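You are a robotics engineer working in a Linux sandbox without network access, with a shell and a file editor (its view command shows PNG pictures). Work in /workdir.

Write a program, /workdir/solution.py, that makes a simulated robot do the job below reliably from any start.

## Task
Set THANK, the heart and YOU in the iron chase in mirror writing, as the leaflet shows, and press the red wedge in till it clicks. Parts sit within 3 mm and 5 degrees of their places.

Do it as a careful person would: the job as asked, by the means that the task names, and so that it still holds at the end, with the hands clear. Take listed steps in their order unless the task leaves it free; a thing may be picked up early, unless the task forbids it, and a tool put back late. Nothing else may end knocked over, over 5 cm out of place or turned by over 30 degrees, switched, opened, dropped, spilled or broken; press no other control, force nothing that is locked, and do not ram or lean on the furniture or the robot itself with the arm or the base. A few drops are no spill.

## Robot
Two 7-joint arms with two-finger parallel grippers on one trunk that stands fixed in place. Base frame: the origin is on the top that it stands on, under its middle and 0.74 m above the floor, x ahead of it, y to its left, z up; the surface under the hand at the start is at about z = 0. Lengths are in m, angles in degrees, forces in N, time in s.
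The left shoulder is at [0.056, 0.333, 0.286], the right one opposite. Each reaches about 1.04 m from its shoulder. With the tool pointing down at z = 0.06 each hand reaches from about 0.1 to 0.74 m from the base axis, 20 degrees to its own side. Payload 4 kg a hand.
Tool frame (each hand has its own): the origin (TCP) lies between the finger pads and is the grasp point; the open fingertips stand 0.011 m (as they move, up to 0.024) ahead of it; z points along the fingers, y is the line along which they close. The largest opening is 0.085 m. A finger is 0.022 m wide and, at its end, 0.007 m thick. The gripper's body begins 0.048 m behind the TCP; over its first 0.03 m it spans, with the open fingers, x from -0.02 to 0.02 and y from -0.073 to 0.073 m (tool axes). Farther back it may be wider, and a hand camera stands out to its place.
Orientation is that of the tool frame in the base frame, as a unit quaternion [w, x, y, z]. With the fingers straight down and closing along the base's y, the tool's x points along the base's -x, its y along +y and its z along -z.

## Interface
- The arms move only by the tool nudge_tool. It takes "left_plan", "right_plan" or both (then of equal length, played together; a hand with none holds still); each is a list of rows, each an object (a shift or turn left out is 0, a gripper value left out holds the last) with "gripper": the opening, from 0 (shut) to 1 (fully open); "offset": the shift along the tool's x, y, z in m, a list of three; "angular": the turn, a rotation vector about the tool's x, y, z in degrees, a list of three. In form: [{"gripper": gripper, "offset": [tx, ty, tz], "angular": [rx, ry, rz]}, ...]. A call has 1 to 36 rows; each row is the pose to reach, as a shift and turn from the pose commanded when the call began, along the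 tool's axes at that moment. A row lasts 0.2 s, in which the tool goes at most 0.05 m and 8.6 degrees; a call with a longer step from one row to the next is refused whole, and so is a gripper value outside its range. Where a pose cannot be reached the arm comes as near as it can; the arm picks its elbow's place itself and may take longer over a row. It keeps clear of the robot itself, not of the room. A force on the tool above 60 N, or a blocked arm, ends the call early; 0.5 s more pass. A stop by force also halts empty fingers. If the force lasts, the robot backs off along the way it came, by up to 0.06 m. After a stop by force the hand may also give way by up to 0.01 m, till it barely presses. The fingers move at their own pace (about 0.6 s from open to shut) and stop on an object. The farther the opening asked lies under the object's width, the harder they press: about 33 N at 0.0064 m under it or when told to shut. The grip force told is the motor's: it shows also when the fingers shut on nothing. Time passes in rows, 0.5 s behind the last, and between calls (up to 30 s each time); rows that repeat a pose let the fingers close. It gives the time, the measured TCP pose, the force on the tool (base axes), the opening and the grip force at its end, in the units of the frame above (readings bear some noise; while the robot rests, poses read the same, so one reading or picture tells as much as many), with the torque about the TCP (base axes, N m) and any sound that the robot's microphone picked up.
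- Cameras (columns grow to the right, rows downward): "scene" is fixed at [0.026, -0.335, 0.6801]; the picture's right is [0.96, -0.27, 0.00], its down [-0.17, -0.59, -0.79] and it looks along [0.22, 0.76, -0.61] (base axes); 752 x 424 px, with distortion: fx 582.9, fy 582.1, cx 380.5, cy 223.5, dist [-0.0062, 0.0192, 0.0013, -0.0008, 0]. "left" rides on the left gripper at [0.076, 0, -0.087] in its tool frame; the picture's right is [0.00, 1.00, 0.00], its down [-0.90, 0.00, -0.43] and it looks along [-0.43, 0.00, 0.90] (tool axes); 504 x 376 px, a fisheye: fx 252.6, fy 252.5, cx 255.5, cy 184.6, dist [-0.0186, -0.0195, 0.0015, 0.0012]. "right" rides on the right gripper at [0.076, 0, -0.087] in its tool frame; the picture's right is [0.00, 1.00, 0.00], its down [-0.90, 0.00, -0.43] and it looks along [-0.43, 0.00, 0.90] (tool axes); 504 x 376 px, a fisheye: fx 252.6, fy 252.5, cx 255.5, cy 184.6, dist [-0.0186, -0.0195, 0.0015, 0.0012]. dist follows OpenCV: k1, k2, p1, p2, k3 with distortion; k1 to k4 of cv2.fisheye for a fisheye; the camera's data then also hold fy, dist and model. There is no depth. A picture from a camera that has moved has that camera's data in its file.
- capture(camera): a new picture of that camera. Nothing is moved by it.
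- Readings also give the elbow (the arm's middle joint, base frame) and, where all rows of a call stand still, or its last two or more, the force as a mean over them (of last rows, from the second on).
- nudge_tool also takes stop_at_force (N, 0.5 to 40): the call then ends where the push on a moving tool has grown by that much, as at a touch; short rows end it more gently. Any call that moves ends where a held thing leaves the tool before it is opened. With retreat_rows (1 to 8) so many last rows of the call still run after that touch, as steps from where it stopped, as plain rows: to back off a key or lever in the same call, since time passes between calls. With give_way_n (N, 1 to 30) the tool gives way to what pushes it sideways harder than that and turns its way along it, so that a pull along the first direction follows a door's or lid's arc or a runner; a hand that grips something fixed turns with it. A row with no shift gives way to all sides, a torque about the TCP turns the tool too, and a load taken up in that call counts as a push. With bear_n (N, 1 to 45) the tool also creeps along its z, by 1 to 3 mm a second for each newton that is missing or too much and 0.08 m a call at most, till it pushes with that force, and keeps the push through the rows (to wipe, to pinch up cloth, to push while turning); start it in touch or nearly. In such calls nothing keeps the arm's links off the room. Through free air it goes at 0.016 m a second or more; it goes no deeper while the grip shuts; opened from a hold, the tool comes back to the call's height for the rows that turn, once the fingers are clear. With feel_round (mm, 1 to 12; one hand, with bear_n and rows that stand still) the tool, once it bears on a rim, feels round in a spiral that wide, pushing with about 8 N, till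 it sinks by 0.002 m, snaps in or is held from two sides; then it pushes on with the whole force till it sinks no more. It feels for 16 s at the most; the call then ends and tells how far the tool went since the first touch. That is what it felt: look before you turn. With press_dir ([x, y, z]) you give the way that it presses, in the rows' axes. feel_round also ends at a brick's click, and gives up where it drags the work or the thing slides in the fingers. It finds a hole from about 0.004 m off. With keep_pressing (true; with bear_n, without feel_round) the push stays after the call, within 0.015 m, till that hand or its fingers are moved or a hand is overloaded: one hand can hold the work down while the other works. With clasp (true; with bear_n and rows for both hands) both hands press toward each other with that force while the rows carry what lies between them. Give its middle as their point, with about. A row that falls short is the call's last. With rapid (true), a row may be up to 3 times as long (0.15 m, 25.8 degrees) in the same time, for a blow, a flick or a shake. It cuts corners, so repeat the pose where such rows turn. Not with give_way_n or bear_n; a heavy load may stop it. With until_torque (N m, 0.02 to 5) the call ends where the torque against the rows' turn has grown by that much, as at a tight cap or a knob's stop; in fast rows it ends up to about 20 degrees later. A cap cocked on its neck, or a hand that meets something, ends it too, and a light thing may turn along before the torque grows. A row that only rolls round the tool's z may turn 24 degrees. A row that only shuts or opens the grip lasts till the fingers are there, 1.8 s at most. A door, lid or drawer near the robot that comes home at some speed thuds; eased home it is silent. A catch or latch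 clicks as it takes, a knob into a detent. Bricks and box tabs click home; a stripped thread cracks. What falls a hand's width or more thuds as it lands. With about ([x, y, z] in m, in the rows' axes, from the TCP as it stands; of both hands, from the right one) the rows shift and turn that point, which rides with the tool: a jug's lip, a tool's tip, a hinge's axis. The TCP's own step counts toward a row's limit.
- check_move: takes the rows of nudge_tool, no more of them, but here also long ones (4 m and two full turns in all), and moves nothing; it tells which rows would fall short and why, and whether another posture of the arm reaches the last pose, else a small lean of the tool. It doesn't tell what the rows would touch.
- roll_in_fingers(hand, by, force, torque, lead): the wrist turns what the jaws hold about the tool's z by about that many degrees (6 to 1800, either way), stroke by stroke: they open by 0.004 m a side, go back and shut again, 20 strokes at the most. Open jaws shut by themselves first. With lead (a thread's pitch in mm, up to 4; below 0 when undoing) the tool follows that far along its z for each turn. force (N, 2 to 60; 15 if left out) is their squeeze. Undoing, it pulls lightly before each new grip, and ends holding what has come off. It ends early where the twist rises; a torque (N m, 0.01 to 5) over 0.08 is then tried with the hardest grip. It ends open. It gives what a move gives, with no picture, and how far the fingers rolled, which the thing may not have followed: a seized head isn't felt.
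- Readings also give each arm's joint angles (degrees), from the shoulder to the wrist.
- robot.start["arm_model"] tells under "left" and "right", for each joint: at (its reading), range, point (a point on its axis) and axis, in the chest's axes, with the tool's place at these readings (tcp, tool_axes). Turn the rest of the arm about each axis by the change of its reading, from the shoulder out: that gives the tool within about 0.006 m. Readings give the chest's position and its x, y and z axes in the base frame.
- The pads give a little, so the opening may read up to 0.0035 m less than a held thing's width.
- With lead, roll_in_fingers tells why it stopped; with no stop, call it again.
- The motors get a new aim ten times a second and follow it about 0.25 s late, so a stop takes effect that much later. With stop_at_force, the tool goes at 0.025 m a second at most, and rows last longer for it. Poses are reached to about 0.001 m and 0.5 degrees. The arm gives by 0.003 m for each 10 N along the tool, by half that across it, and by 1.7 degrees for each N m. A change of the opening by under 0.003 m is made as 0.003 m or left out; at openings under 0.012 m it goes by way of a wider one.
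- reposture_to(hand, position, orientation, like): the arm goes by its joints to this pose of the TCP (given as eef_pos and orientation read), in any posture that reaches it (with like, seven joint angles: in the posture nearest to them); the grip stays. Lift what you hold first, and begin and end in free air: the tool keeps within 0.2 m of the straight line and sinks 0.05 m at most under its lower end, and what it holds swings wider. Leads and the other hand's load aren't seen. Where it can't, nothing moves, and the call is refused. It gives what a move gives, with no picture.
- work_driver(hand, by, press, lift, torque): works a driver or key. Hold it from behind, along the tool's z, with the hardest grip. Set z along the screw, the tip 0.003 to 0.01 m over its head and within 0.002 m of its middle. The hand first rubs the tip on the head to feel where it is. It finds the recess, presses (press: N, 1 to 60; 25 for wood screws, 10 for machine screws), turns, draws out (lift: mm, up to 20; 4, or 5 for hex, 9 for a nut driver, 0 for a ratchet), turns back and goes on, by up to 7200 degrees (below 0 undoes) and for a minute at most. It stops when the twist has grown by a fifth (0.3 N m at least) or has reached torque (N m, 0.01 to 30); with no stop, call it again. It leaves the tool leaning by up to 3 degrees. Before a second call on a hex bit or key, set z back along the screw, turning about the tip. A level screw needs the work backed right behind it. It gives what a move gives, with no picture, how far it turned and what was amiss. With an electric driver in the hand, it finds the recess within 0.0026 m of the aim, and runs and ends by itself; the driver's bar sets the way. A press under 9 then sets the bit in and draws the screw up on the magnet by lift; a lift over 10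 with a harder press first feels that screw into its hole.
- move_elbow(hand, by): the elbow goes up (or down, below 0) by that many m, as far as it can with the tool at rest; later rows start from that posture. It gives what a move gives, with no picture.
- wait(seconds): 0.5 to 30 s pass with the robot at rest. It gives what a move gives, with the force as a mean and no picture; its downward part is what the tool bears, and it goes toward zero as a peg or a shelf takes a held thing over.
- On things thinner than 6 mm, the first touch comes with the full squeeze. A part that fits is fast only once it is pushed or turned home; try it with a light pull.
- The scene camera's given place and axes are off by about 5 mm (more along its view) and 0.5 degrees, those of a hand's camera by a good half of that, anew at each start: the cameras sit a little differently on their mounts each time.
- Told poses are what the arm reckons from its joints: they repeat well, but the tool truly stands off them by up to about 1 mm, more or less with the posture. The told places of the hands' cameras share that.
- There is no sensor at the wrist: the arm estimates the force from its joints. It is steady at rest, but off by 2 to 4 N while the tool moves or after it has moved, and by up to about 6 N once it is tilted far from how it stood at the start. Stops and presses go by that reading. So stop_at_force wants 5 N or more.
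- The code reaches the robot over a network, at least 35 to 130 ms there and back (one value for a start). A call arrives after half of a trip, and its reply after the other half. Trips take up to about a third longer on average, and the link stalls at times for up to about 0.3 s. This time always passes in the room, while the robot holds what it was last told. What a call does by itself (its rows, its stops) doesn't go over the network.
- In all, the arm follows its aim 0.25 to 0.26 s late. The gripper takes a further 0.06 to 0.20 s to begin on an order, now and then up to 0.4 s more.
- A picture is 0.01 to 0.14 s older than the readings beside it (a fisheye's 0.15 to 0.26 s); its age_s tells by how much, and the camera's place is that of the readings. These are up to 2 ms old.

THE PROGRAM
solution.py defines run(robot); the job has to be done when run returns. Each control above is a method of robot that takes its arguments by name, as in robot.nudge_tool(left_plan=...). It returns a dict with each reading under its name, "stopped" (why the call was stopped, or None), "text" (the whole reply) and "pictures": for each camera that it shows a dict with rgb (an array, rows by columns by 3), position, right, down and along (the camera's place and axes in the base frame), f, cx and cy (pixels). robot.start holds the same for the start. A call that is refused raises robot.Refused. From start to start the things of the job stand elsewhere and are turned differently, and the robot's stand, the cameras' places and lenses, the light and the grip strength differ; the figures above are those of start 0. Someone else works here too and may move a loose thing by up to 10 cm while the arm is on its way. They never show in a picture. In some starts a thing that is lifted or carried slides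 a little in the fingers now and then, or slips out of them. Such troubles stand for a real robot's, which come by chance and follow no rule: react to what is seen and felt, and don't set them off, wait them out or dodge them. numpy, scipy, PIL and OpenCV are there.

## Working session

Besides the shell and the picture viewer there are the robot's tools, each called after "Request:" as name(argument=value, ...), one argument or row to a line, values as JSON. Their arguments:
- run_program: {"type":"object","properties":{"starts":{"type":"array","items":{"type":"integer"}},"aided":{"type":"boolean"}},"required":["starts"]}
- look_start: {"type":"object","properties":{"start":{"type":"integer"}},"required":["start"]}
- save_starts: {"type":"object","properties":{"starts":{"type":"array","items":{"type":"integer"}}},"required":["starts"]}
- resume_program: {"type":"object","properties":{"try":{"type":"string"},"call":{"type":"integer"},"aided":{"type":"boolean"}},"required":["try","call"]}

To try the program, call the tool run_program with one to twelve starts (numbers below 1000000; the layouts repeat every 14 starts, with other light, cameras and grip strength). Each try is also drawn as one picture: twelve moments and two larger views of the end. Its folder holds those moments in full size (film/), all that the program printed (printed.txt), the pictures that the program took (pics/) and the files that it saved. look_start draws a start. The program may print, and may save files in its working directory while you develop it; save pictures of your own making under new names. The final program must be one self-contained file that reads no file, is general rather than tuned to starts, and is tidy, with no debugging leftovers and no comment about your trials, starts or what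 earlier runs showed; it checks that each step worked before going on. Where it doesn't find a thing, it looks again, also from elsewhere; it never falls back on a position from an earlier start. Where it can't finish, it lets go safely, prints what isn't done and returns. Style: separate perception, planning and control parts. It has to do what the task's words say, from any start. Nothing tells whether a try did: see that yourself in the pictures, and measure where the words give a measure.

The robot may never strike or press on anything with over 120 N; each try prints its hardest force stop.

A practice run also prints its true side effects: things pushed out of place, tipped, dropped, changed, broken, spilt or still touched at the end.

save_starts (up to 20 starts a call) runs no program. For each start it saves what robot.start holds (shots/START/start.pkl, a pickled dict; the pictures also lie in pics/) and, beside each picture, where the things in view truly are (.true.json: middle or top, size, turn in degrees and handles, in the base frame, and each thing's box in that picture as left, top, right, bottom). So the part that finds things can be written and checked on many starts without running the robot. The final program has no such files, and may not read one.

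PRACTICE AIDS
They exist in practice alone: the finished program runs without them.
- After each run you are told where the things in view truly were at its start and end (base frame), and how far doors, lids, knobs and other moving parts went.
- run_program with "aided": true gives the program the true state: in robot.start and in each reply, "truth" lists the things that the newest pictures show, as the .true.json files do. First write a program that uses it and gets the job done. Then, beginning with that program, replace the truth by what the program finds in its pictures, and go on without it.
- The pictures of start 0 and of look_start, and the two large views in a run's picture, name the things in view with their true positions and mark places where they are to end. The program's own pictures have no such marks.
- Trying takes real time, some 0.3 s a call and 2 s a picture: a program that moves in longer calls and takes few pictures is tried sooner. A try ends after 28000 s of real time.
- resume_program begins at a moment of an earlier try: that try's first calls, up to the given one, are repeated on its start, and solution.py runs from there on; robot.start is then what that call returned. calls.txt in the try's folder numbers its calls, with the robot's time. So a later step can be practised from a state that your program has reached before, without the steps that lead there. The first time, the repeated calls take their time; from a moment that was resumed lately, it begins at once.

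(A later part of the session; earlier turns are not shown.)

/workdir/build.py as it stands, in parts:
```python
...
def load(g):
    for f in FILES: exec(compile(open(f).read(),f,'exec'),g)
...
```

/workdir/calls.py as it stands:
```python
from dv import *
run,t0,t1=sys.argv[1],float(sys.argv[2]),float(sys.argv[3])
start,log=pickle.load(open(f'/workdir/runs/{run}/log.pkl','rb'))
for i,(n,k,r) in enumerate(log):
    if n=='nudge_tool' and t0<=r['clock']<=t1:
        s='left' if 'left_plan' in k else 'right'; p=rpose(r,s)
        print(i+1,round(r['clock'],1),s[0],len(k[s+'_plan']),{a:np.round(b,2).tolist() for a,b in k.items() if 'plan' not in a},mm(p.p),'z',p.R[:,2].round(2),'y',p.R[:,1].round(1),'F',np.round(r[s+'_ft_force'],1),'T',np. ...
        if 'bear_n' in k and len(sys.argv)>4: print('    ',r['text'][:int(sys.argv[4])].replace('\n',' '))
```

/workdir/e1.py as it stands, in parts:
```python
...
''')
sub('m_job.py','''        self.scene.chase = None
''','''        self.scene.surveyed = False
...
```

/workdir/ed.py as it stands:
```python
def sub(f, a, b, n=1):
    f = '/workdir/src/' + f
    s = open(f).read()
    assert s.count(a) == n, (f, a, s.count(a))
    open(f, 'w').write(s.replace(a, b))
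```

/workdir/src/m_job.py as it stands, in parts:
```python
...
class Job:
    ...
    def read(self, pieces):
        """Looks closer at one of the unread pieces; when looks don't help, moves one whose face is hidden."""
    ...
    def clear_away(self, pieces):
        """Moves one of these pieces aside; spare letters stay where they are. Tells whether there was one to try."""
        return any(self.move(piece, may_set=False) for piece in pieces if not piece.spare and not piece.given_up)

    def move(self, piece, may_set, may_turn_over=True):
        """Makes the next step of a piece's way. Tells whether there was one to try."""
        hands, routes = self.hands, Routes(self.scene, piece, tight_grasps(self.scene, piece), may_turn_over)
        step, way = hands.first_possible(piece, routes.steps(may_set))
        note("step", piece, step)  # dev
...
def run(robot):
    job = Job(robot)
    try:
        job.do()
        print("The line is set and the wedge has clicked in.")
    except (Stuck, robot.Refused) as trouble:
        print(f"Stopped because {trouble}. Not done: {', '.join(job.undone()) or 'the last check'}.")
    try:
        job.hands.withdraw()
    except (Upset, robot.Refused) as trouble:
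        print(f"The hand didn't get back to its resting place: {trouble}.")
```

```bash
cd /workdir; export OMP_NUM_THREADS=1 OPENBLAS_NUM_THREADS=1; for s in 78 79 80 81 82 83 91 92; do echo "== $s checks $(grep -c check: runs/022_start$s/log.txt)"; grep -h "pressed" runs/022_start$s/log.txt | tail -1 | cut -c1-120; grep -h "stopped" runs/022_start$s/log.txt | grep -v "changed by as much" | cut -c1-200; grep -h "SLID\|gone\|none" runs/022_start$s/log.txt | cut -c1-100; done; echo; sed -n '13,40p' runs/022_start82/log.txt | cut -c1-170; echo; awk '$1>740' runs/022_start91/log.txt | grep -v "pressed\|check:" | cut -c1-150 | head -90
```

```text
== 78 checks 0
607 pressed: err[0.5, 0.6, 0.6] a0.6 F[0.9, 0.6, 13.9] [1.8, 0.3, 14.0] snap
== 79 checks 0
502 pressed: err[-0.1, 0.3, 0.7] a0.6 F[-1.6, 2.0, 10.6] [1.3, 1.3, 12.0] snap
154 stopped: right [-0.7, -0.2, -29.8] F[-1.7, -0.1, -1.4] None
== 80 checks 0
704 pressed: err[-0.1, -0.1, 0.5] a1.3 F[-0.6, 0.5, 18.8] [-0.7, -0.8, 18.7] snap
152 gone: A[201.0, 145.0, 20.0] up[0.0, 0.0, 1.0] y-155 L9 0.23
== 81 checks 0
564 pressed: err[0.2, -0.2, 0.3] a0.5 F[0.5, -1.1, 17.4] [0.3, -1.7, 15.5] snap
237 stopped: left [-0.4, 0.0, 22.4] F[-1.4, -0.9, -4.8] stopped in row 6 (left hand): the held thing left the tool; the commanded pose is now the measured one
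== 82 checks 0
694 pressed: err[-0.0, 0.1, 0.1] a0.9 F[-0.3, 0.3, 17.8] [0.3, 1.7, 17.2] snap
110 gone: T[219.0, 11.0, 20.0] up[0.0, 0.0, 1.0] y-25 L9 0.18
== 83 checks 0
574 pressed: err[0.1, 0.1, 0.7] a1.3 F[-0.1, 0.2, 18.0] [1.1, 1.6, 17.7] snap
104 stopped: right [-70.6, -122.5, 0.0] F[0.5, 0.5, -0.7] stopped in row 6 (right hand): the held thing left the tool; the commanded pose is now the measured one
137 gone: H[228.0, 88.0, 20.0] up[0.0, 0.0, 1.0] y-153 L9 0.18
146 gone: E[297.0, 135.0, 46.0] up[0.0, 1.0, 0.0] y109 L32 0.16
164 gone: E[314.0, 138.0, 23.0] up[0.0, 1.0, 0.0] y-168 L9 0.18
== 91 checks 3
962 pressed: err[0.3, 0.3, 0.8] a0.2 F[-0.9, -0.6, 10.4] [0.4, -1.4, 10.9] snap
278 stopped: right [0.4, -0.2, 26.5] F[-1.3, -0.3, 0.4] stopped in row 5 (right hand): the held thing left the tool; the commanded pose is now the measured one
784 stopped: left [0.4, -0.1, 18.0] F[0.3, 1.0, 1.4] stopped in row 7 (left hand): the held thing left the tool; the commanded pose is now the measured one
304 hold: Y best[-0.0, -0.0, 6.0] ratio 0.55 firm 55 SLID
== 92 checks 0
637 pressed: err[0.1, 0.2, 0.5] a0.4 F[2.1, -1.5, 12.6] [0.1, -0.4, 13.1] snap
163 gone: wedge[173.0, 295.0, 19.0] up[0.0, 0.0, 1.0] y127 L9 0.16

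65 action: --- T pieces hYH?ON?SKTEHUw
92 step: T[218.0, 11.0, 20.0] up[0.0, 0.0, 1.0] y-25 L9 right w28 tilt 0>0 to T[257.0, 201.0, 26.0] up[0.0, 0.0, 1.0] y-90 L14
100 confirm: T d[0.4, -0.1, 0.0] r[0.0, 0.0, 1.1] miss0.06 vis0.92
100 identify: T[219.0, 11.0, 20.0] up[0.0, 0.0, 1.0] y-25 L9 n3 miss0.05 rival T 1.85
107 picked: T err[-0.4, -0.7, 0.1] short0.4 w17.7
110 gone: T[219.0, 11.0, 20.0] up[0.0, 0.0, 1.0] y-25 L9 0.18
110 action: --- T pieces hYH?ON?SKEHUw
114 confirm: N d[0.2, -0.1, 0.0] r[0.0, 0.0, -2.0] miss0.26 vis1.00
114 identify: N[196.0, 398.0, 20.0] up[0.0, 0.0, 1.0] y-134 L9 n4 miss0.22 rival H 1.20
114 action: --- T pieces hYH?ONSKEHUw
119 confirm: H d[0.0, -0.2, -0.4] r[0.0, 0.0, 0.0] miss0.05 vis1.00
119 identify: A[129.0, 83.0, 12.0] up[1.0, 0.0, 0.0] y0 L0 n4 miss0.04 rival H 0.82
119 action: --- T pieces hYA?ONSKEHUw
128 confirm: A d[0.0, -0.1, 1.4] r[-2.5, 0.0, 0.0] miss0.15 vis1.00
128 identify: H[127.0, 82.0, 12.0] up[0.0, 0.0, -1.0] y30 L0 n4 miss0.03 rival N 1.00
128 action: --- T pieces hYH?ONSKEHUw
128 step: H[127.0, 82.0, 12.0] up[0.0, 0.0, -1.0] y30 L0 right w28 tilt 0>0 to H[186.0, 14.0, 20.0] up[0.0, 0.0, -1.0] y90 L9
134 confirm: H d[0.8, 0.1, 0.0] r[0.0, 0.0, 1.6] miss0.02 vis1.00
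134 identify: H[128.0, 83.0, 12.0] up[0.0, 0.0, -1.0] y30 L0 n4 miss0.02 rival K 0.96
142 picked: H err[0.5, 0.3, 0.6] short1.6 w27.9
146 identify: T[306.0, 13.0, 20.0] up[0.0, 0.0, 1.0] y-19 L9 n1 miss0.11 rival A 1.04
146 hold: H best[0.0, 0.0, 0.0] ratio 1.84 firm 44
151 stopped: right [-0.4, -0.1, 2.6] F[0.8, -1.5, 1.4] stopped in row 10 (right hand): the force on the tool changed by as much as was asked; the commanded pose now 
151 touch: err[-0.4, -0.1, 0.6] a0.4 F[0.8, -1.5, 1.4] [] 
155 confirm: H d[-0.1, -0.5, -0.0] r[-0.0, -0.0, 2.4] miss0.03 vis0.95
155 identify: H[185.0, 12.0, 20.0] up[-1.0, 0.0, 0.0] y0 L9 n1 miss0.02 rival O 1.32
155 action: --- T pieces hYONSKEHUwT?H?
160 confirm: T d[-1.3, -0.2, 0.0] r[0.0, 0.0, -0.1] miss0.02 vis0.94

748 action: --- wedge pieces ESTHANKhw?YOU
754 confirm: wedge d[0.0, 0.6, -0.1] r[0.0, 0.0, 0.0] miss0.02 vis0.95
754 identify: wedge[367.0, -86.0, 18.0] up[1.0, 0.0, 0.0] y0 L9 n4 miss0.02 rival wedge 1.56
754 action: --- wedge pieces ESTHANKhwYOU
762 step: wedge[367.0, -86.0, 18.0] up[1.0, 0.0, 0.0] y0 L9 left w28 tilt 45>45 to wedge[306.0, -85.0, 19.0] up[0.0, 0.0, 1.0] y0 L9
769 confirm: wedge d[0.0, -0.7, 0.4] r[-0.9, 0.0, 0.0] miss0.01 vis0.94
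769 identify: wedge[367.0, -86.0, 18.0] up[1.0, 0.0, 0.0] y0 L9 n4 miss0.04 rival wedge 1.21
776 picked: wedge err[-0.6, 0.5, 0.7] short0.5 w28.1
781 hold: wedge best[-3.0, 0.0, 10.0] ratio 0.88 firm 53
784 stopped: left [0.4, -0.1, 18.0] F[0.3, 1.0, 1.4] stopped in row 7 (left hand): the held thing left the tool; the commanded pose is now the measure
786 action: --- wedge pieces ESTHANKhYOU
790 identify: wedge[324.0, -84.0, 18.0] up[-1.0, 0.0, 0.0] y0 L9 n1 miss0.03 rival wedge 1.61
790 action: --- wedge pieces ESTHANKhYOUw
794 step: wedge[324.0, -84.0, 18.0] up[-1.0, 0.0, 0.0] y0 L9 left w28 tilt 45>45 to wedge[306.0, -85.0, 19.0] up[0.0, 0.0, 1.0] y-30 L9
798 confirm: wedge d[0.0, 0.2, 3.3] r[3.2, 0.0, 0.0] miss0.06 vis0.84
798 identify: wedge[324.0, -84.0, 18.0] up[-1.0, 0.0, 0.0] y0 L9 n2 miss0.05 rival wedge 1.62
804 picked: wedge err[5.1, -4.1, 12.6] short14.2 w39.9
805 confirm: wedge d[0.0, 0.4, 0.3] r[4.6, 0.0, 0.0] miss0.07 vis0.85
805 identify: wedge[324.0, -84.0, 18.0] up[-1.0, 0.0, 0.0] y0 L9 n1 miss0.07 rival wedge 1.06
805 action: --- wedge pieces ESTHANKhYOUw?
813 confirm: wedge d[0.0, 0.9, -0.6] r[-1.5, 0.0, 0.0] miss0.06 vis0.92
813 identify: wedge[324.0, -84.0, 18.0] up[-1.0, 0.0, 0.0] y0 L9 n2 miss0.07 rival wedge 1.30
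813 action: --- wedge pieces ESTHANKhYOUw?
822 confirm: wedge d[0.0, -0.3, -0.7] r[-3.2, 0.0, 0.0] miss0.02 vis0.93
822 identify: wedge[324.0, -84.0, 18.0] up[-1.0, 0.0, 0.0] y0 L9 n3 miss0.06 rival wedge 1.27
822 action: --- wedge pieces ESTHANKhYOUw?
837 step: wedge[324.0, -84.0, 18.0] up[-1.0, 0.0, 0.0] y0 L9 right w20 tilt 0>0 to wedge[306.0, -85.0, 18.0] up[-1.0, 0.0, 0.0] y0 L9
841 confirm: wedge d[0.0, 0.2, -0.4] r[-0.4, 0.0, 0.0] miss0.02 vis0.96
841 identify: wedge[323.0, -84.0, 18.0] up[-1.0, 0.0, 0.0] y0 L9 n4 miss0.05 rival wedge 1.26
849 picked: wedge err[-0.1, 0.1, 0.3] short0.7 w20.5
852 hold: wedge best[-3.0, -0.0, 2.0] ratio 2.31 firm 50
855 touch: err[-0.3, 0.4, 0.1] a0.2 F[-1.4, -0.7, 4.5] [] 
859 confirm: wedge d[0.0, -0.0, 0.6] r[0.4, 0.0, -0.0] miss0.03 vis0.96
859 identify: wedge[306.0, -84.0, 18.0] up[-1.0, 0.0, -0.0] y179 L9 n1 miss0.03 rival wedge 1.01
859 action: --- wedge pieces ESTHANKhYOUw?
862 confirm: wedge d[-0.0, -0.3, 0.4] r[-0.3, 0.0, -0.0] miss0.05 vis0.93
862 identify: wedge[307.0, -84.0, 18.0] up[-1.0, -0.0, 0.0] y-2 L9 n2 miss0.04 rival wedge 1.14
862 action: --- wedge pieces ESTHANKhYOUw?
871 confirm: wedge d[-0.0, -0.8, -0.1] r[-2.1, -0.0, 0.0] miss0.02 vis0.93
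871 identify: wedge[307.0, -84.0, 18.0] up[-1.0, 0.0, -0.0] y178 L9 n3 miss0.03 rival wedge 1.17
871 action: --- wedge pieces ESTHANKhYOUw?
880 step: wedge[307.0, -84.0, 18.0] up[-1.0, 0.0, -0.0] y178 L9 right w28 tilt 45>45 to wedge[186.0, 350.0, 19.0] up[0.0, 0.0, 1.0] y150 L9
883 confirm: wedge d[-0.0, -0.2, 0.3] r[4.8, -0.0, 0.0] miss0.08 vis0.88
883 identify: wedge[306.0, -85.0, 18.0] up[-1.0, -0.0, 0.0] y-2 L9 n4 miss0.04 rival wedge 1.31
891 picked: wedge err[0.1, -0.3, 0.6] short0.9 w28.4
899 hold: wedge best[-3.0, 0.0, 6.0] ratio 2.04 firm 59
904 stopped: right [0.2, 0.3, 3.6] F[-1.9, -1.7, 1.7] stopped in row 10 (right hand): the force on the tool changed by as much as was asked; the comma
904 touch: err[0.2, 0.3, 1.6] a0.4 F[-1.9, -1.7, 1.7] [] 
907 confirm: wedge d[0.5, -0.7, -0.0] r[-0.0, -0.0, -0.5] miss0.02 vis0.93
907 identify: wedge[185.0, 353.0, 18.0] up[1.0, 0.0, 0.0] y0 L9 n1 miss0.02 rival wedge 1.09
907 action: --- wedge pieces ESTHANKhYOUw?
907 action: --- wedge pieces ESTHANKhYOUw?
917 confirm: wedge d[0.0, 1.8, 2.8] r[0.4, 0.0, 0.0] miss0.05 vis0.93
917 identify: wedge[187.0, 351.0, 19.0] up[0.0, 0.0, 1.0] y150 L9 n2 miss0.03 rival wedge 1.32
917 action: --- wedge pieces ESTHANKhYOUw?
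917 action: --- wedge pieces ESTHANKhYOUw
922 step: wedge[187.0, 351.0, 19.0] up[0.0, 0.0, 1.0] y150 L9 right w28 tilt 12>12 to wedge[256.0, 299.0, 24.0] up[0.0, 0.0, 1.0] y90 L14
928 confirm: wedge d[-0.1, 0.1, 0.0] r[0.0, 0.0, 0.1] miss0.01 vis0.97
928 identify: wedge[187.0, 351.0, 19.0] up[0.0, 0.0, 1.0] y150 L9 n3 miss0.02 rival wedge 1.39
934 picked: wedge err[-0.0, 0.7, 0.0] short0.4 w28.1
938 hold: wedge best[-6.0, 0.0, 10.0] ratio 1.39 firm 51
938 chase: d[0.9, -0.4, 0.0] r[0.0, 0.0, 0.1] share0.91
942 over rim: err[0.5, -0.2, 0.7] a0.2 F[-1.5, -0.1, 0.1] [] 
944 entry: err[-0.1, 0.2, 1.3] a0.2 F[-0.5, 0.1, 2.8] [0.0, 0.0] 
947 unseen: wedge[256.0, 298.0, 24.0] up[-0.0, -0.0, 1.0] y90 L14
956 stopped: right [0.8, -0.1, 2.4] F[-0.9, 0.8, 2.1] stopped in row 5 (right hand): the force on the tool changed by as much as was asked; the comman
956 on wedge: err[0.8, -0.1, 2.4] a0.4 F[-0.9, 0.8, 2.1] [] 
972 chase: d[0.5, 0.4, 0.0] r[0.0, 0.0, -0.1] share0.75
972 identify: T[256.0, 103.0, 26.0] up[0.0, 0.0, 1.0] y-90 L14 n1 miss0.03 rival T 7.10
972 identify: H[257.0, 123.0, 26.0] up[-0.0, -0.0, 1.0] y89 L14 n1 miss0.02 rival N 3.15
972 identify: A[257.0, 145.0, 26.0] up[-0.0, -0.0, 1.0] y-90 L14 n2 miss0.02 rival Y 3.34
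972 identify: N[257.0, 168.0, 26.0] up[0.0, -0.0, 1.0] y90 L14 n2 miss0.04 rival H 2.35
972 identify: K[257.0, 189.0, 26.0] up[0.0, -0.0, 1.0] y-90 L14 n2 miss0.02 rival K 6.02
972 identify: heart[257.0, 212.0, 26.0] up[-0.0, -0.0, 1.0] y-89 L14 n3 miss0.01 rival heart 2.13
972 identify: Y[257.0, 237.0, 26.0] up[0.0, 0.0, 1.0] y-89 L14 n3 miss0.01 rival T 3.21
972 identify: O[257.0, 259.0, 26.0] up[0.0, 0.0, 1.0] y-90 L14 n2 miss0.03 rival U 2.92
972 identify: U[257.0, 279.0, 26.0] up[0.0, -0.0, 1.0] y-89 L14 n2 miss0.03 rival O 3.12
972 line: T[-1.1, 0.2] H[-0.6, 0.7] A[-0.1, 0.5] N[-0.2, 0.3] K[-0.0, 0.6] heart[0.4, 0.6] Y[-0.5, 0.5] O[-0.9, 0.4] U[-1.0, 0.3] wedge[-0.2, -0.2]
```

```bash
cd /workdir && export OMP_NUM_THREADS=1 OPENBLAS_NUM_THREADS=1; awk '$1>135 && $1<185' runs/022_start79/log.txt | cut -c1-170; python3 calls.py 022_start79 150 160 300 | cut -c1-220; python3 - <<'E'
import pickle
start,log=pickle.load(open('/workdir/runs/022_start79/log.pkl','rb'))
for n,k,r in log:
    if n=='nudge_tool' and 153<r['clock']<155: print(r['text'][:420]); print(r['right_joint angles'])
E
awk '$1>100 && $1<200' runs/022_start83/log.txt | cut -c1-150
```

```text
137 confirm: wedge d[0.2, 0.7, 0.0] r[0.0, 0.0, 0.9] miss0.01 vis1.00
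137 identify: wedge[392.0, 12.0, 19.0] up[0.0, 0.0, 1.0] y52 L9 n4 miss0.03 rival wedge 1.46
137 action: --- H pieces wK?hYONSKEAUT
137 step: K[130.0, 349.0, 10.0] up[-1.0, 0.0, 0.0] y0 L0 right w28 tilt 30>30 to K[261.0, 105.0, 20.0] up[-1.0, 0.0, 0.0] y0 L9
146 confirm: K d[0.0, 0.2, -0.0] r[0.1, 0.0, 0.0] miss0.06 vis0.99
146 identify: K[130.0, 349.0, 10.0] up[-1.0, 0.0, 0.0] y0 L0 n4 miss0.04 rival K 1.01
153 picked: K err[-0.3, 0.3, 0.3] short0.8 w27.9
154 stopped: right [-0.7, -0.2, -29.8] F[-1.7, -0.1, -1.4] None
162 hold: K best[-1.5, -0.0, 2.0] ratio 1.12 firm 1034
166 stopped: right [-0.1, -0.3, 2.4] F[-0.8, -0.5, -0.1] stopped in row 10 (right hand): the force on the tool changed by as much as was asked; the commanded pose now 
166 touch: err[-0.1, -0.3, 0.4] a0.4 F[-0.8, -0.5, -0.1] [] 
169 confirm: K d[-0.0, -0.3, -0.2] r[1.0, -0.0, -0.0] miss0.03 vis0.93
169 identify: K[260.0, 106.0, 20.0] up[-1.0, -0.0, -0.0] y139 L9 n1 miss0.03 rival H 1.17
169 action: --- H pieces whYONSKEAUTK?
176 confirm: K d[0.0, 0.2, -1.0] r[-1.8, -0.0, -0.0] miss0.05 vis0.91
176 identify: K[260.0, 106.0, 20.0] up[-1.0, 0.0, 0.0] y-41 L9 n2 miss0.04 rival H 1.30
176 action: --- H pieces whYONSKEAUTK?
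183 confirm: K d[0.0, 0.0, -0.0] r[0.1, -0.0, -0.0] miss0.02 vis0.94
183 identify: K[260.0, 106.0, 20.0] up[-1.0, -0.0, -0.0] y139 L9 n3 miss0.03 rival K 1.08
183 action: --- H pieces whYONSKEAUTK?
183 step: K[260.0, 106.0, 20.0] up[-1.0, -0.0, -0.0] y139 L9 right w28 tilt 45>45 to K[216.0, 60.0, 20.0] up[0.0, 0.0, 1.0] y180 L9
82 151.2 r 9 {'stop_at_force': 7} [142.6, 347.1, 29.8] z [-0.5   0.08 -0.86] y [-0.1 -1.  -0. ] F [-2.1  0.1 -1. ] T [-0.15 -0.29  0.19] w 40.1  
83 152.2 r 2 {} [142.6, 347.1, 30.9] z [-0.49  0.08 -0.87] y [-0.2 -1.   0. ] F [-1.6 -0.5 -1.2] T [ 0.01 -0.29  0.07] w 40.1  
84 153.4 r 1 {} [142.3, 347.2, 30.9] z [-0.49  0.08 -0.87] y [-0.2 -1.   0. ] F [-1.6 -0.5 -1.1] T [ 0.01 -0.28  0.05] w 27.9  
85 154.3 r 2 {} [141.9, 346.7, 54.8] z [-0.49  0.08 -0.87] y [-0.2 -1.   0. ] F [-1.7 -0.1 -1.4] T [-0.16 -0.2   0.09] w 27.9  
86 155.5 r 3 {} [142.8, 346.9, 95.0] z [-0.49  0.08 -0.87] y [-0.2 -1.  -0. ] F [-2.3  0.  -1.5] T [-0.02 -0.27 -0.02] w 27.9  
clock: 153.4
left_eef_pos: [0.2121, 0.656, 0.2704]
left_orientation: [0.001, 0.844, 0.537, 0.0]
left_ft_force: [1.2, -0.2, -0.6]
left_mean force: [1.2, -0.13, -0.72]
left_ft_torque: [0.24, 0.3, 0.02]
left_gripper_width: 0.0853
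left_grasp_force: 0.0
left_joint angles: [-52.0, 9.4, 15.6, 103.5, -2.8, 67.5, 3.6]
left_elbow: [0.099, 0.3888, 0.7012]
right_eef_pos: [0.1423, 0.3472, 0.0309]
right_orientation: [-0.02, 0.963,
[72.4, 72.3, 8.1, 39.1, -37.8, 78.6, -67.5]
clock: 154.3
left_eef_pos: [0.2121, 0.656, 0.2703]
left_orientation: [0.001, 0.844, 0.537, 0.0]
left_ft_force: [1.1, 0.1, -0.8]
left_ft_torque: [0.2, 0.29, 0.02]
left_gripper_width: 0.0853
left_grasp_force: 0.1
left_joint angles: [-52.0, 9.4, 15.6, 103.5, -2.8, 67.5, 3.6]
left_elbow: [0.099, 0.3888, 0.7012]
right_eef_pos: [0.1419, 0.3467, 0.0548]
right_orientation: [-0.02, 0.963, -0.075, -0.257]
right_ft_force: [-1.7
[72.4, 70.5, 8.1, 38.8, -37.4, 80.4, -68.6]
102 picked: T err[0.2, 0.2, -0.4] short0.5 w28.1
104 stopped: right [-70.6, -122.5, 0.0] F[0.5, 0.5, -0.7] stopped in row 6 (right hand): the held thing left the tool; the commanded pose is now the m
104 action: --- T pieces hYKOwSNEUHA
107 identify: T[177.0, 67.0, 20.0] up[0.0, 0.0, 1.0] y162 L9 n1 miss0.03 rival T 2.59
107 action: --- T pieces hYKOwSNEUHAT
109 step: T[177.0, 67.0, 20.0] up[0.0, 0.0, 1.0] y162 L9 right w28 tilt 0>0 to T[256.0, 202.0, 26.0] up[0.0, 0.0, 1.0] y-90 L14
112 confirm: T d[0.5, -0.5, 0.0] r[0.0, 0.0, -0.7] miss0.04 vis0.87
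112 identify: T[177.0, 68.0, 20.0] up[0.0, 0.0, 1.0] y162 L9 n2 miss0.04 rival Y 2.67
118 picked: T err[0.1, 0.4, 0.2] short0.2 w28.1
123 hold: T best[0.0, 0.0, 2.0] ratio 2.44 firm 59
123 chase: d[-0.0, -0.2, 0.0] r[0.0, 0.0, -0.1] share0.94
127 over rim: err[-0.0, 0.2, -0.2] a0.5 F[-0.8, -0.9, 0.7] [] 
128 entry: err[-0.3, -0.6, 0.1] a0.7 F[0.1, -1.1, 1.3] [0.0, 0.0025] 
129 slid: err[-0.3, 0.8, 0.1] a0.6 F[0.3, 0.4, 0.3] [] 
132 confirm: T d[-0.7, 0.5, -0.0] r[-0.0, 0.0, 0.1] miss0.05 vis0.92
132 identify: T[256.0, 204.0, 26.0] up[0.0, -0.0, 1.0] y-90 L14 n1 miss0.05 rival Y 3.88
132 identify: T[293.0, 147.0, 20.0] up[0.0, 0.0, 1.0] y116 L9 n1 miss0.07 rival O 1.17
132 action: --- H pieces hYKOwSNEUHATT?
132 step: H[228.0, 88.0, 20.0] up[0.0, 0.0, 1.0] y-153 L9 right w28 tilt 0>0 to H[256.0, 223.0, 26.0] up[0.0, 0.0, 1.0] y-90 L14
137 gone: H[228.0, 88.0, 20.0] up[0.0, 0.0, 1.0] y-153 L9 0.18
137 identify: E[297.0, 135.0, 46.0] up[0.0, 1.0, 0.0] y109 L32 n1 miss0.36 rival E 1.01
137 action: --- H pieces hYKOwSNEUATT?E?
142 action: --- H pieces hYKOwSNEUATT?E?
146 gone: E[297.0, 135.0, 46.0] up[0.0, 1.0, 0.0] y109 L32 0.16
146 identify: T[304.0, 146.0, 42.0] up[-1.0, 0.0, 0.0] y0 L32 n1 miss0.31 rival T 1.00
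146 action: --- H pieces hYKOwSNEUATT?T?
150 confirm: T d[0.0, -10.5, -3.1] r[9.8, 0.0, 0.0] miss0.35 vis0.95
150 identify: E[314.0, 138.0, 23.0] up[-0.0, 1.0, -0.0] y-167 L9 n1 miss0.32 rival T 1.23
150 action: --- H pieces hYKOwSNEUATT?E?
153 confirm: E d[-1.8, -0.0, -0.0] r[0.0, -2.2, 0.0] miss0.29 vis0.81
153 identify: E[314.0, 138.0, 23.0] up[0.0, 1.0, 0.0] y-168 L9 n2 miss0.30 rival E 0.99
153 action: --- H pieces hYKOwSNEUATT?E?
157 confirm: T d[-3.1, 1.4, 0.0] r[0.0, 0.0, 5.6] miss0.35 vis0.89
157 identify: H[291.0, 144.0, 20.0] up[0.0, 0.0, 1.0] y-159 L9 n1 miss0.04 rival N 2.65
157 action: --- H pieces hYKOwSNEUATHE?
161 step: H[291.0, 144.0, 20.0] up[0.0, 0.0, 1.0] y-159 L9 right w32 tilt 20>20 to H[246.0, 105.0, 20.0] up[0.0, 0.0, 1.0] y120 L9
164 gone: E[314.0, 138.0, 23.0] up[0.0, 1.0, 0.0] y-168 L9 0.18
164 confirm: H d[-1.7, 0.6, 0.0] r[0.0, 0.0, -0.9] miss0.07 vis0.92
164 identify: H[291.0, 143.0, 20.0] up[0.0, 0.0, 1.0] y-159 L9 n2 miss0.08 rival N 1.61
170 picked: H err[0.6, 0.2, 0.9] short1.1 w28.1
175 hold: H best[3.0, 0.0, 0.0] ratio 0.86 firm 97
179 stopped: right [-0.5, 0.3, 3.0] F[0.2, -0.1, 2.4] stopped in row 10 (right hand): the force on the tool changed by as much as was asked; the comma
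179 touch: err[-0.5, 0.3, 1.0] a0.2 F[0.2, -0.1, 2.4] [] 
182 confirm: H d[4.2, -1.2, 0.0] r[0.0, -0.0, -15.1] miss0.10 vis0.92
182 identify: H[245.0, 110.0, 20.0] up[0.0, -0.0, 1.0] y105 L9 n1 miss0.10 rival N 1.68
182 action: --- H pieces hYKOwSNEUATH
184 step: H[245.0, 110.0, 20.0] up[-0.0, 0.0, 1.0] y105 L9 right w28 tilt 0>0 to H[256.0, 223.0, 26.0] up[0.0, 0.0, 1.0] y90 L14
186 confirm: H d[-0.2, -0.6, 0.0] r[0.0, -0.0, -0.5] miss0.09 vis0.95
186 identify: H[245.0, 110.0, 20.0] up[0.0, -0.0, 1.0] y105 L9 n2 miss0.10 rival N 1.69
192 picked: H err[-0.2, -0.4, -0.4] short0.6 w28.1
195 hold: H best[-1.5, -0.0, 0.0] ratio 3.14 firm 21
195 chase: d[-0.0, -0.2, 0.0] r[0.0, 0.0, 0.0] share0.94
199 over rim: err[-0.1, 0.1, -0.1] a0.4 F[1.3, -1.9, -0.4] [] 
```

```bash
cd /workdir && export OMP_NUM_THREADS=1 OPENBLAS_NUM_THREADS=1 && python3 - <<'E'
from ed import sub
sub('m_job.py','''        """Moves one of these pieces aside; spare letters stay where they are. Tells whether there was one to try."""
        return any(self.move(piece, may_set=False) for piece in pieces if not piece.spare and not piece.given_up)
''','''        """Moves one of these pieces aside; spare letters stay where they are. Tells whether there was one to try."""
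        unread = [piece for piece in pieces if piece.upright and not piece.read]
        if unread:
            self.read(unread)
            return True
        return any(self.move(piece, may_set=False) for piece in pieces if not piece.spare and not piece.given_up)
''')
sub('m_job.py','''    except (Stuck, robot.Refused) as trouble:
        print(f"Stopped because {trouble}. Not done:''','''    except Exception as trouble:  # whatever it was, the hand still has to let go
        import traceback; traceback.print_exc()  # dev
        print(f"Stopped: {trouble}. Not done:''')
E
cat build.py lint.py; cat src/b_type.py | cut -c1-140; python3 build.py dev
```

```text
import glob,sys,os,re
FILES=sorted(glob.glob('/workdir/src/*.py'))
def load(g):
    for f in FILES: exec(compile(open(f).read(),f,'exec'),g)
if __name__=='__main__':
    if 'dev' in sys.argv: text=''.join(open(f).read() for f in FILES)
    else: text=''.join(l for f in FILES if 'z_dev' not in f for l in open(f) if not l.rstrip().endswith('# dev'))
    open('/workdir/solution.py','w').write(text); print(len(text.splitlines()),'lines')
import ast,sys,builtins,re
src=open(sys.argv[1] if len(sys.argv)>1 else 'solution.py').read(); t=ast.parse(src)
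stored={n.id for n in ast.walk(t) if isinstance(n,ast.Name) and isinstance(n.ctx,ast.Store)}
stored|={n.name for n in ast.walk(t) if isinstance(n,(ast.FunctionDef,ast.ClassDef))}|{n.arg for n in ast.walk(t) if isinstance(n,ast.arg)}
stored|={(a.asname or a.name).split('.')[0] for n in ast.walk(t) if isinstance(n,(ast.Import,ast.ImportFrom)) for a in n.names}|{n.name for n in ast.walk(t) if isinstance(n,ast.ExceptHandler)}
loaded={n.id for n in ast.walk(t) if isinstance(n,ast.Name) and isinstance(n.ctx,ast.Load)}
attrs={n.attr for n in ast.walk(t) if isinstance(n,ast.Attribute) and isinstance(n.ctx,ast.Load)}
sattrs={n.attr for n in ast.walk(t) if isinstance(n,ast.Attribute) and isinstance(n.ctx,ast.Store)}
print('undefined',loaded-stored-set(dir(builtins)))
print('unused',sorted((stored|sattrs)-loaded-attrs-{None,'_','__init__','__mul__'}))
own={n.attr for n in ast.walk(t) if isinstance(n,ast.Attribute) and isinstance(n.value,(ast.Name,ast.Attribute)) and (getattr(n.value,'id',None) or n.value.attr) in('self','scene','hands','arm','piece','routes','job','step','place','view','fit')}
print('unknown attrs',own-stored-sattrs)
print('long',[i+1 for i,l in enumerate(src.splitlines()) if len(l)>120])


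def arc(centre, radii, start, end, power=1.0):
    """Points on an ellipse between two angles in degrees; a power below 1 squares it off."""
    angles = np.linspace(start, end, 2 + abs(end - start) // 20) * DEG
    circle = np.stack([np.cos(angles), np.sin(angles)], axis=1)
    return (np.sign(circle) * np.abs(circle) ** power * radii + centre).tolist()


def mirrored(half):
    return half + [(-x, y) for x, y in reversed(half)]


def half_turned(half):
    return half + [(-x, -y) for x, y in half]


# Width of each block and the outline of its raised face in millimetres, as seen from above: in mirror writing.
FACES = {
    "T": (19, mirrored([(8, 11.8), (8, 7.9), (2, 7.9), (2, -11.8)])),
    "H": (22, mirrored([(5.5, 2), (5.5, 11.8), (9.5, 11.8), (9.5, -11.8), (5.5, -11.8), (5.5, -2)])),
    "A": (23, mirrored([(0, 6), (2.7, -1.8), (0, -1.8), (0, -6), (4.3, -6), (6, -11.8), (10, -11.8), (2.8, 11.8),
                        (0, 11.8)])),
    "N": (22, half_turned([(-9.5, -11.8), (-9.5, 11.8), (-5.6, 11.8), (-5.6, -4), (5, 11.8)])),
    "K": (21, [(9, 11.8), (5, 11.8), (5, 2.3), (-4, 11.8), (-8.8, 11.8), (-0.7, 2), (-8.8, -11.8), (-4, -11.8),
               (2.3, -2), (5, -4), (5, -11.8), (9, -11.8)]),
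    "heart": (26, mirrored([(0, 8)] + arc((5.6, 5.5), (6, 6), 140, -35) + [(0, -12)])),
    "Y": (22, mirrored([(0, 4), (5.3, 11.6), (10, 11.6), (2, -0.3), (2, -11.8)])),
    "O": (20, arc((0, 0), (8.8, 11.9), 0, 360, 0.8) + arc((0, 0), (4.6, 7.7), 360, 0, 0.8)),
    "U": (20, mirrored(arc((0, -3), (4.6, 4.6), -90, 0) + [(4.6, 11.8), (8.5, 11.8)]
                       + arc((0, -3), (8.5, 8.6), 0, -90))),
    "S": (18, half_turned(arc((0, 5), (7.2, 6.9), 150, -70) + arc((0, -5), (3.2, 2.9), 110, 330))),
    "E": (17, [(7, 11.8), (-7, 11.8), (-7, 7.8), (3, 7.8), (3, 2), (-5, 2), (-5, -2), (3, -2), (3, -7.8), (-7, -7.8),
               (-7, -11.8), (7, -11.8)]),
}
LINE = ("T", "H", "A", "N", "K", "heart", "Y", "O", "U", "wedge")
SAME_TURNED_ROUND = ("H", "N", "O", "S", "wedge")
RELIEF = 2.5 * MM
CHAMFER = 3.5 * MM
SKIN = np.array([p for p in itertools.product(np.linspace(-1, 1, 7), repeat=3) if np.sort(np.abs(p))[1] == 1])


class Shape:
    """A kind of piece about the middle of its bounding box: a convex body and, on type, a raised face."""

    def __init__(self, name, size, outline=()):
        self.name, self.half = name, np.array(size) * MM / 2
        self.skin = SKIN * self.half
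        self.face = np.array([[(x * MM, y * MM, self.half[2] - RELIEF * k) for x, y in outline] for k in (1, 0.5, 0)])
        self.middle = -UP * RELIEF / 2 * bool(outline)
        self.body = CORNERS * (self.half + self.middle) + self.middle
        if name == "wedge":
            low = CORNERS[:, 2] < 0
            foot, inward = self.body[low], CORNERS[low] * (-1, 0, 0)
            self.body = np.vstack([self.body[~low], foot + UP * CHAMFER, foot + inward * CHAMFER])
        ends = self.body.min(axis=0), self.body.max(axis=0)
        self.sides = [(axis, sign, end[axis], np.isclose(self.body[:, axis], end[axis]))
                      for axis in range(3) for sign, end in zip((-1, 1), ends)]
        self.redness = np.float32({"wedge": (1, 1, 1, 1), "heart": (0, 0, 0, 1)}.get(name, (0, 0, 0, 0)))


SHAPES = {name: Shape(name, (width, 28, 23), outline) for name, (width, outline) in FACES.items()}
SHAPES["wedge"] = Shape("wedge", (18, 28, 20))
PLAIN_BLOCK = Shape("block", (23.5, 23.5, 22))
2182 lines
```

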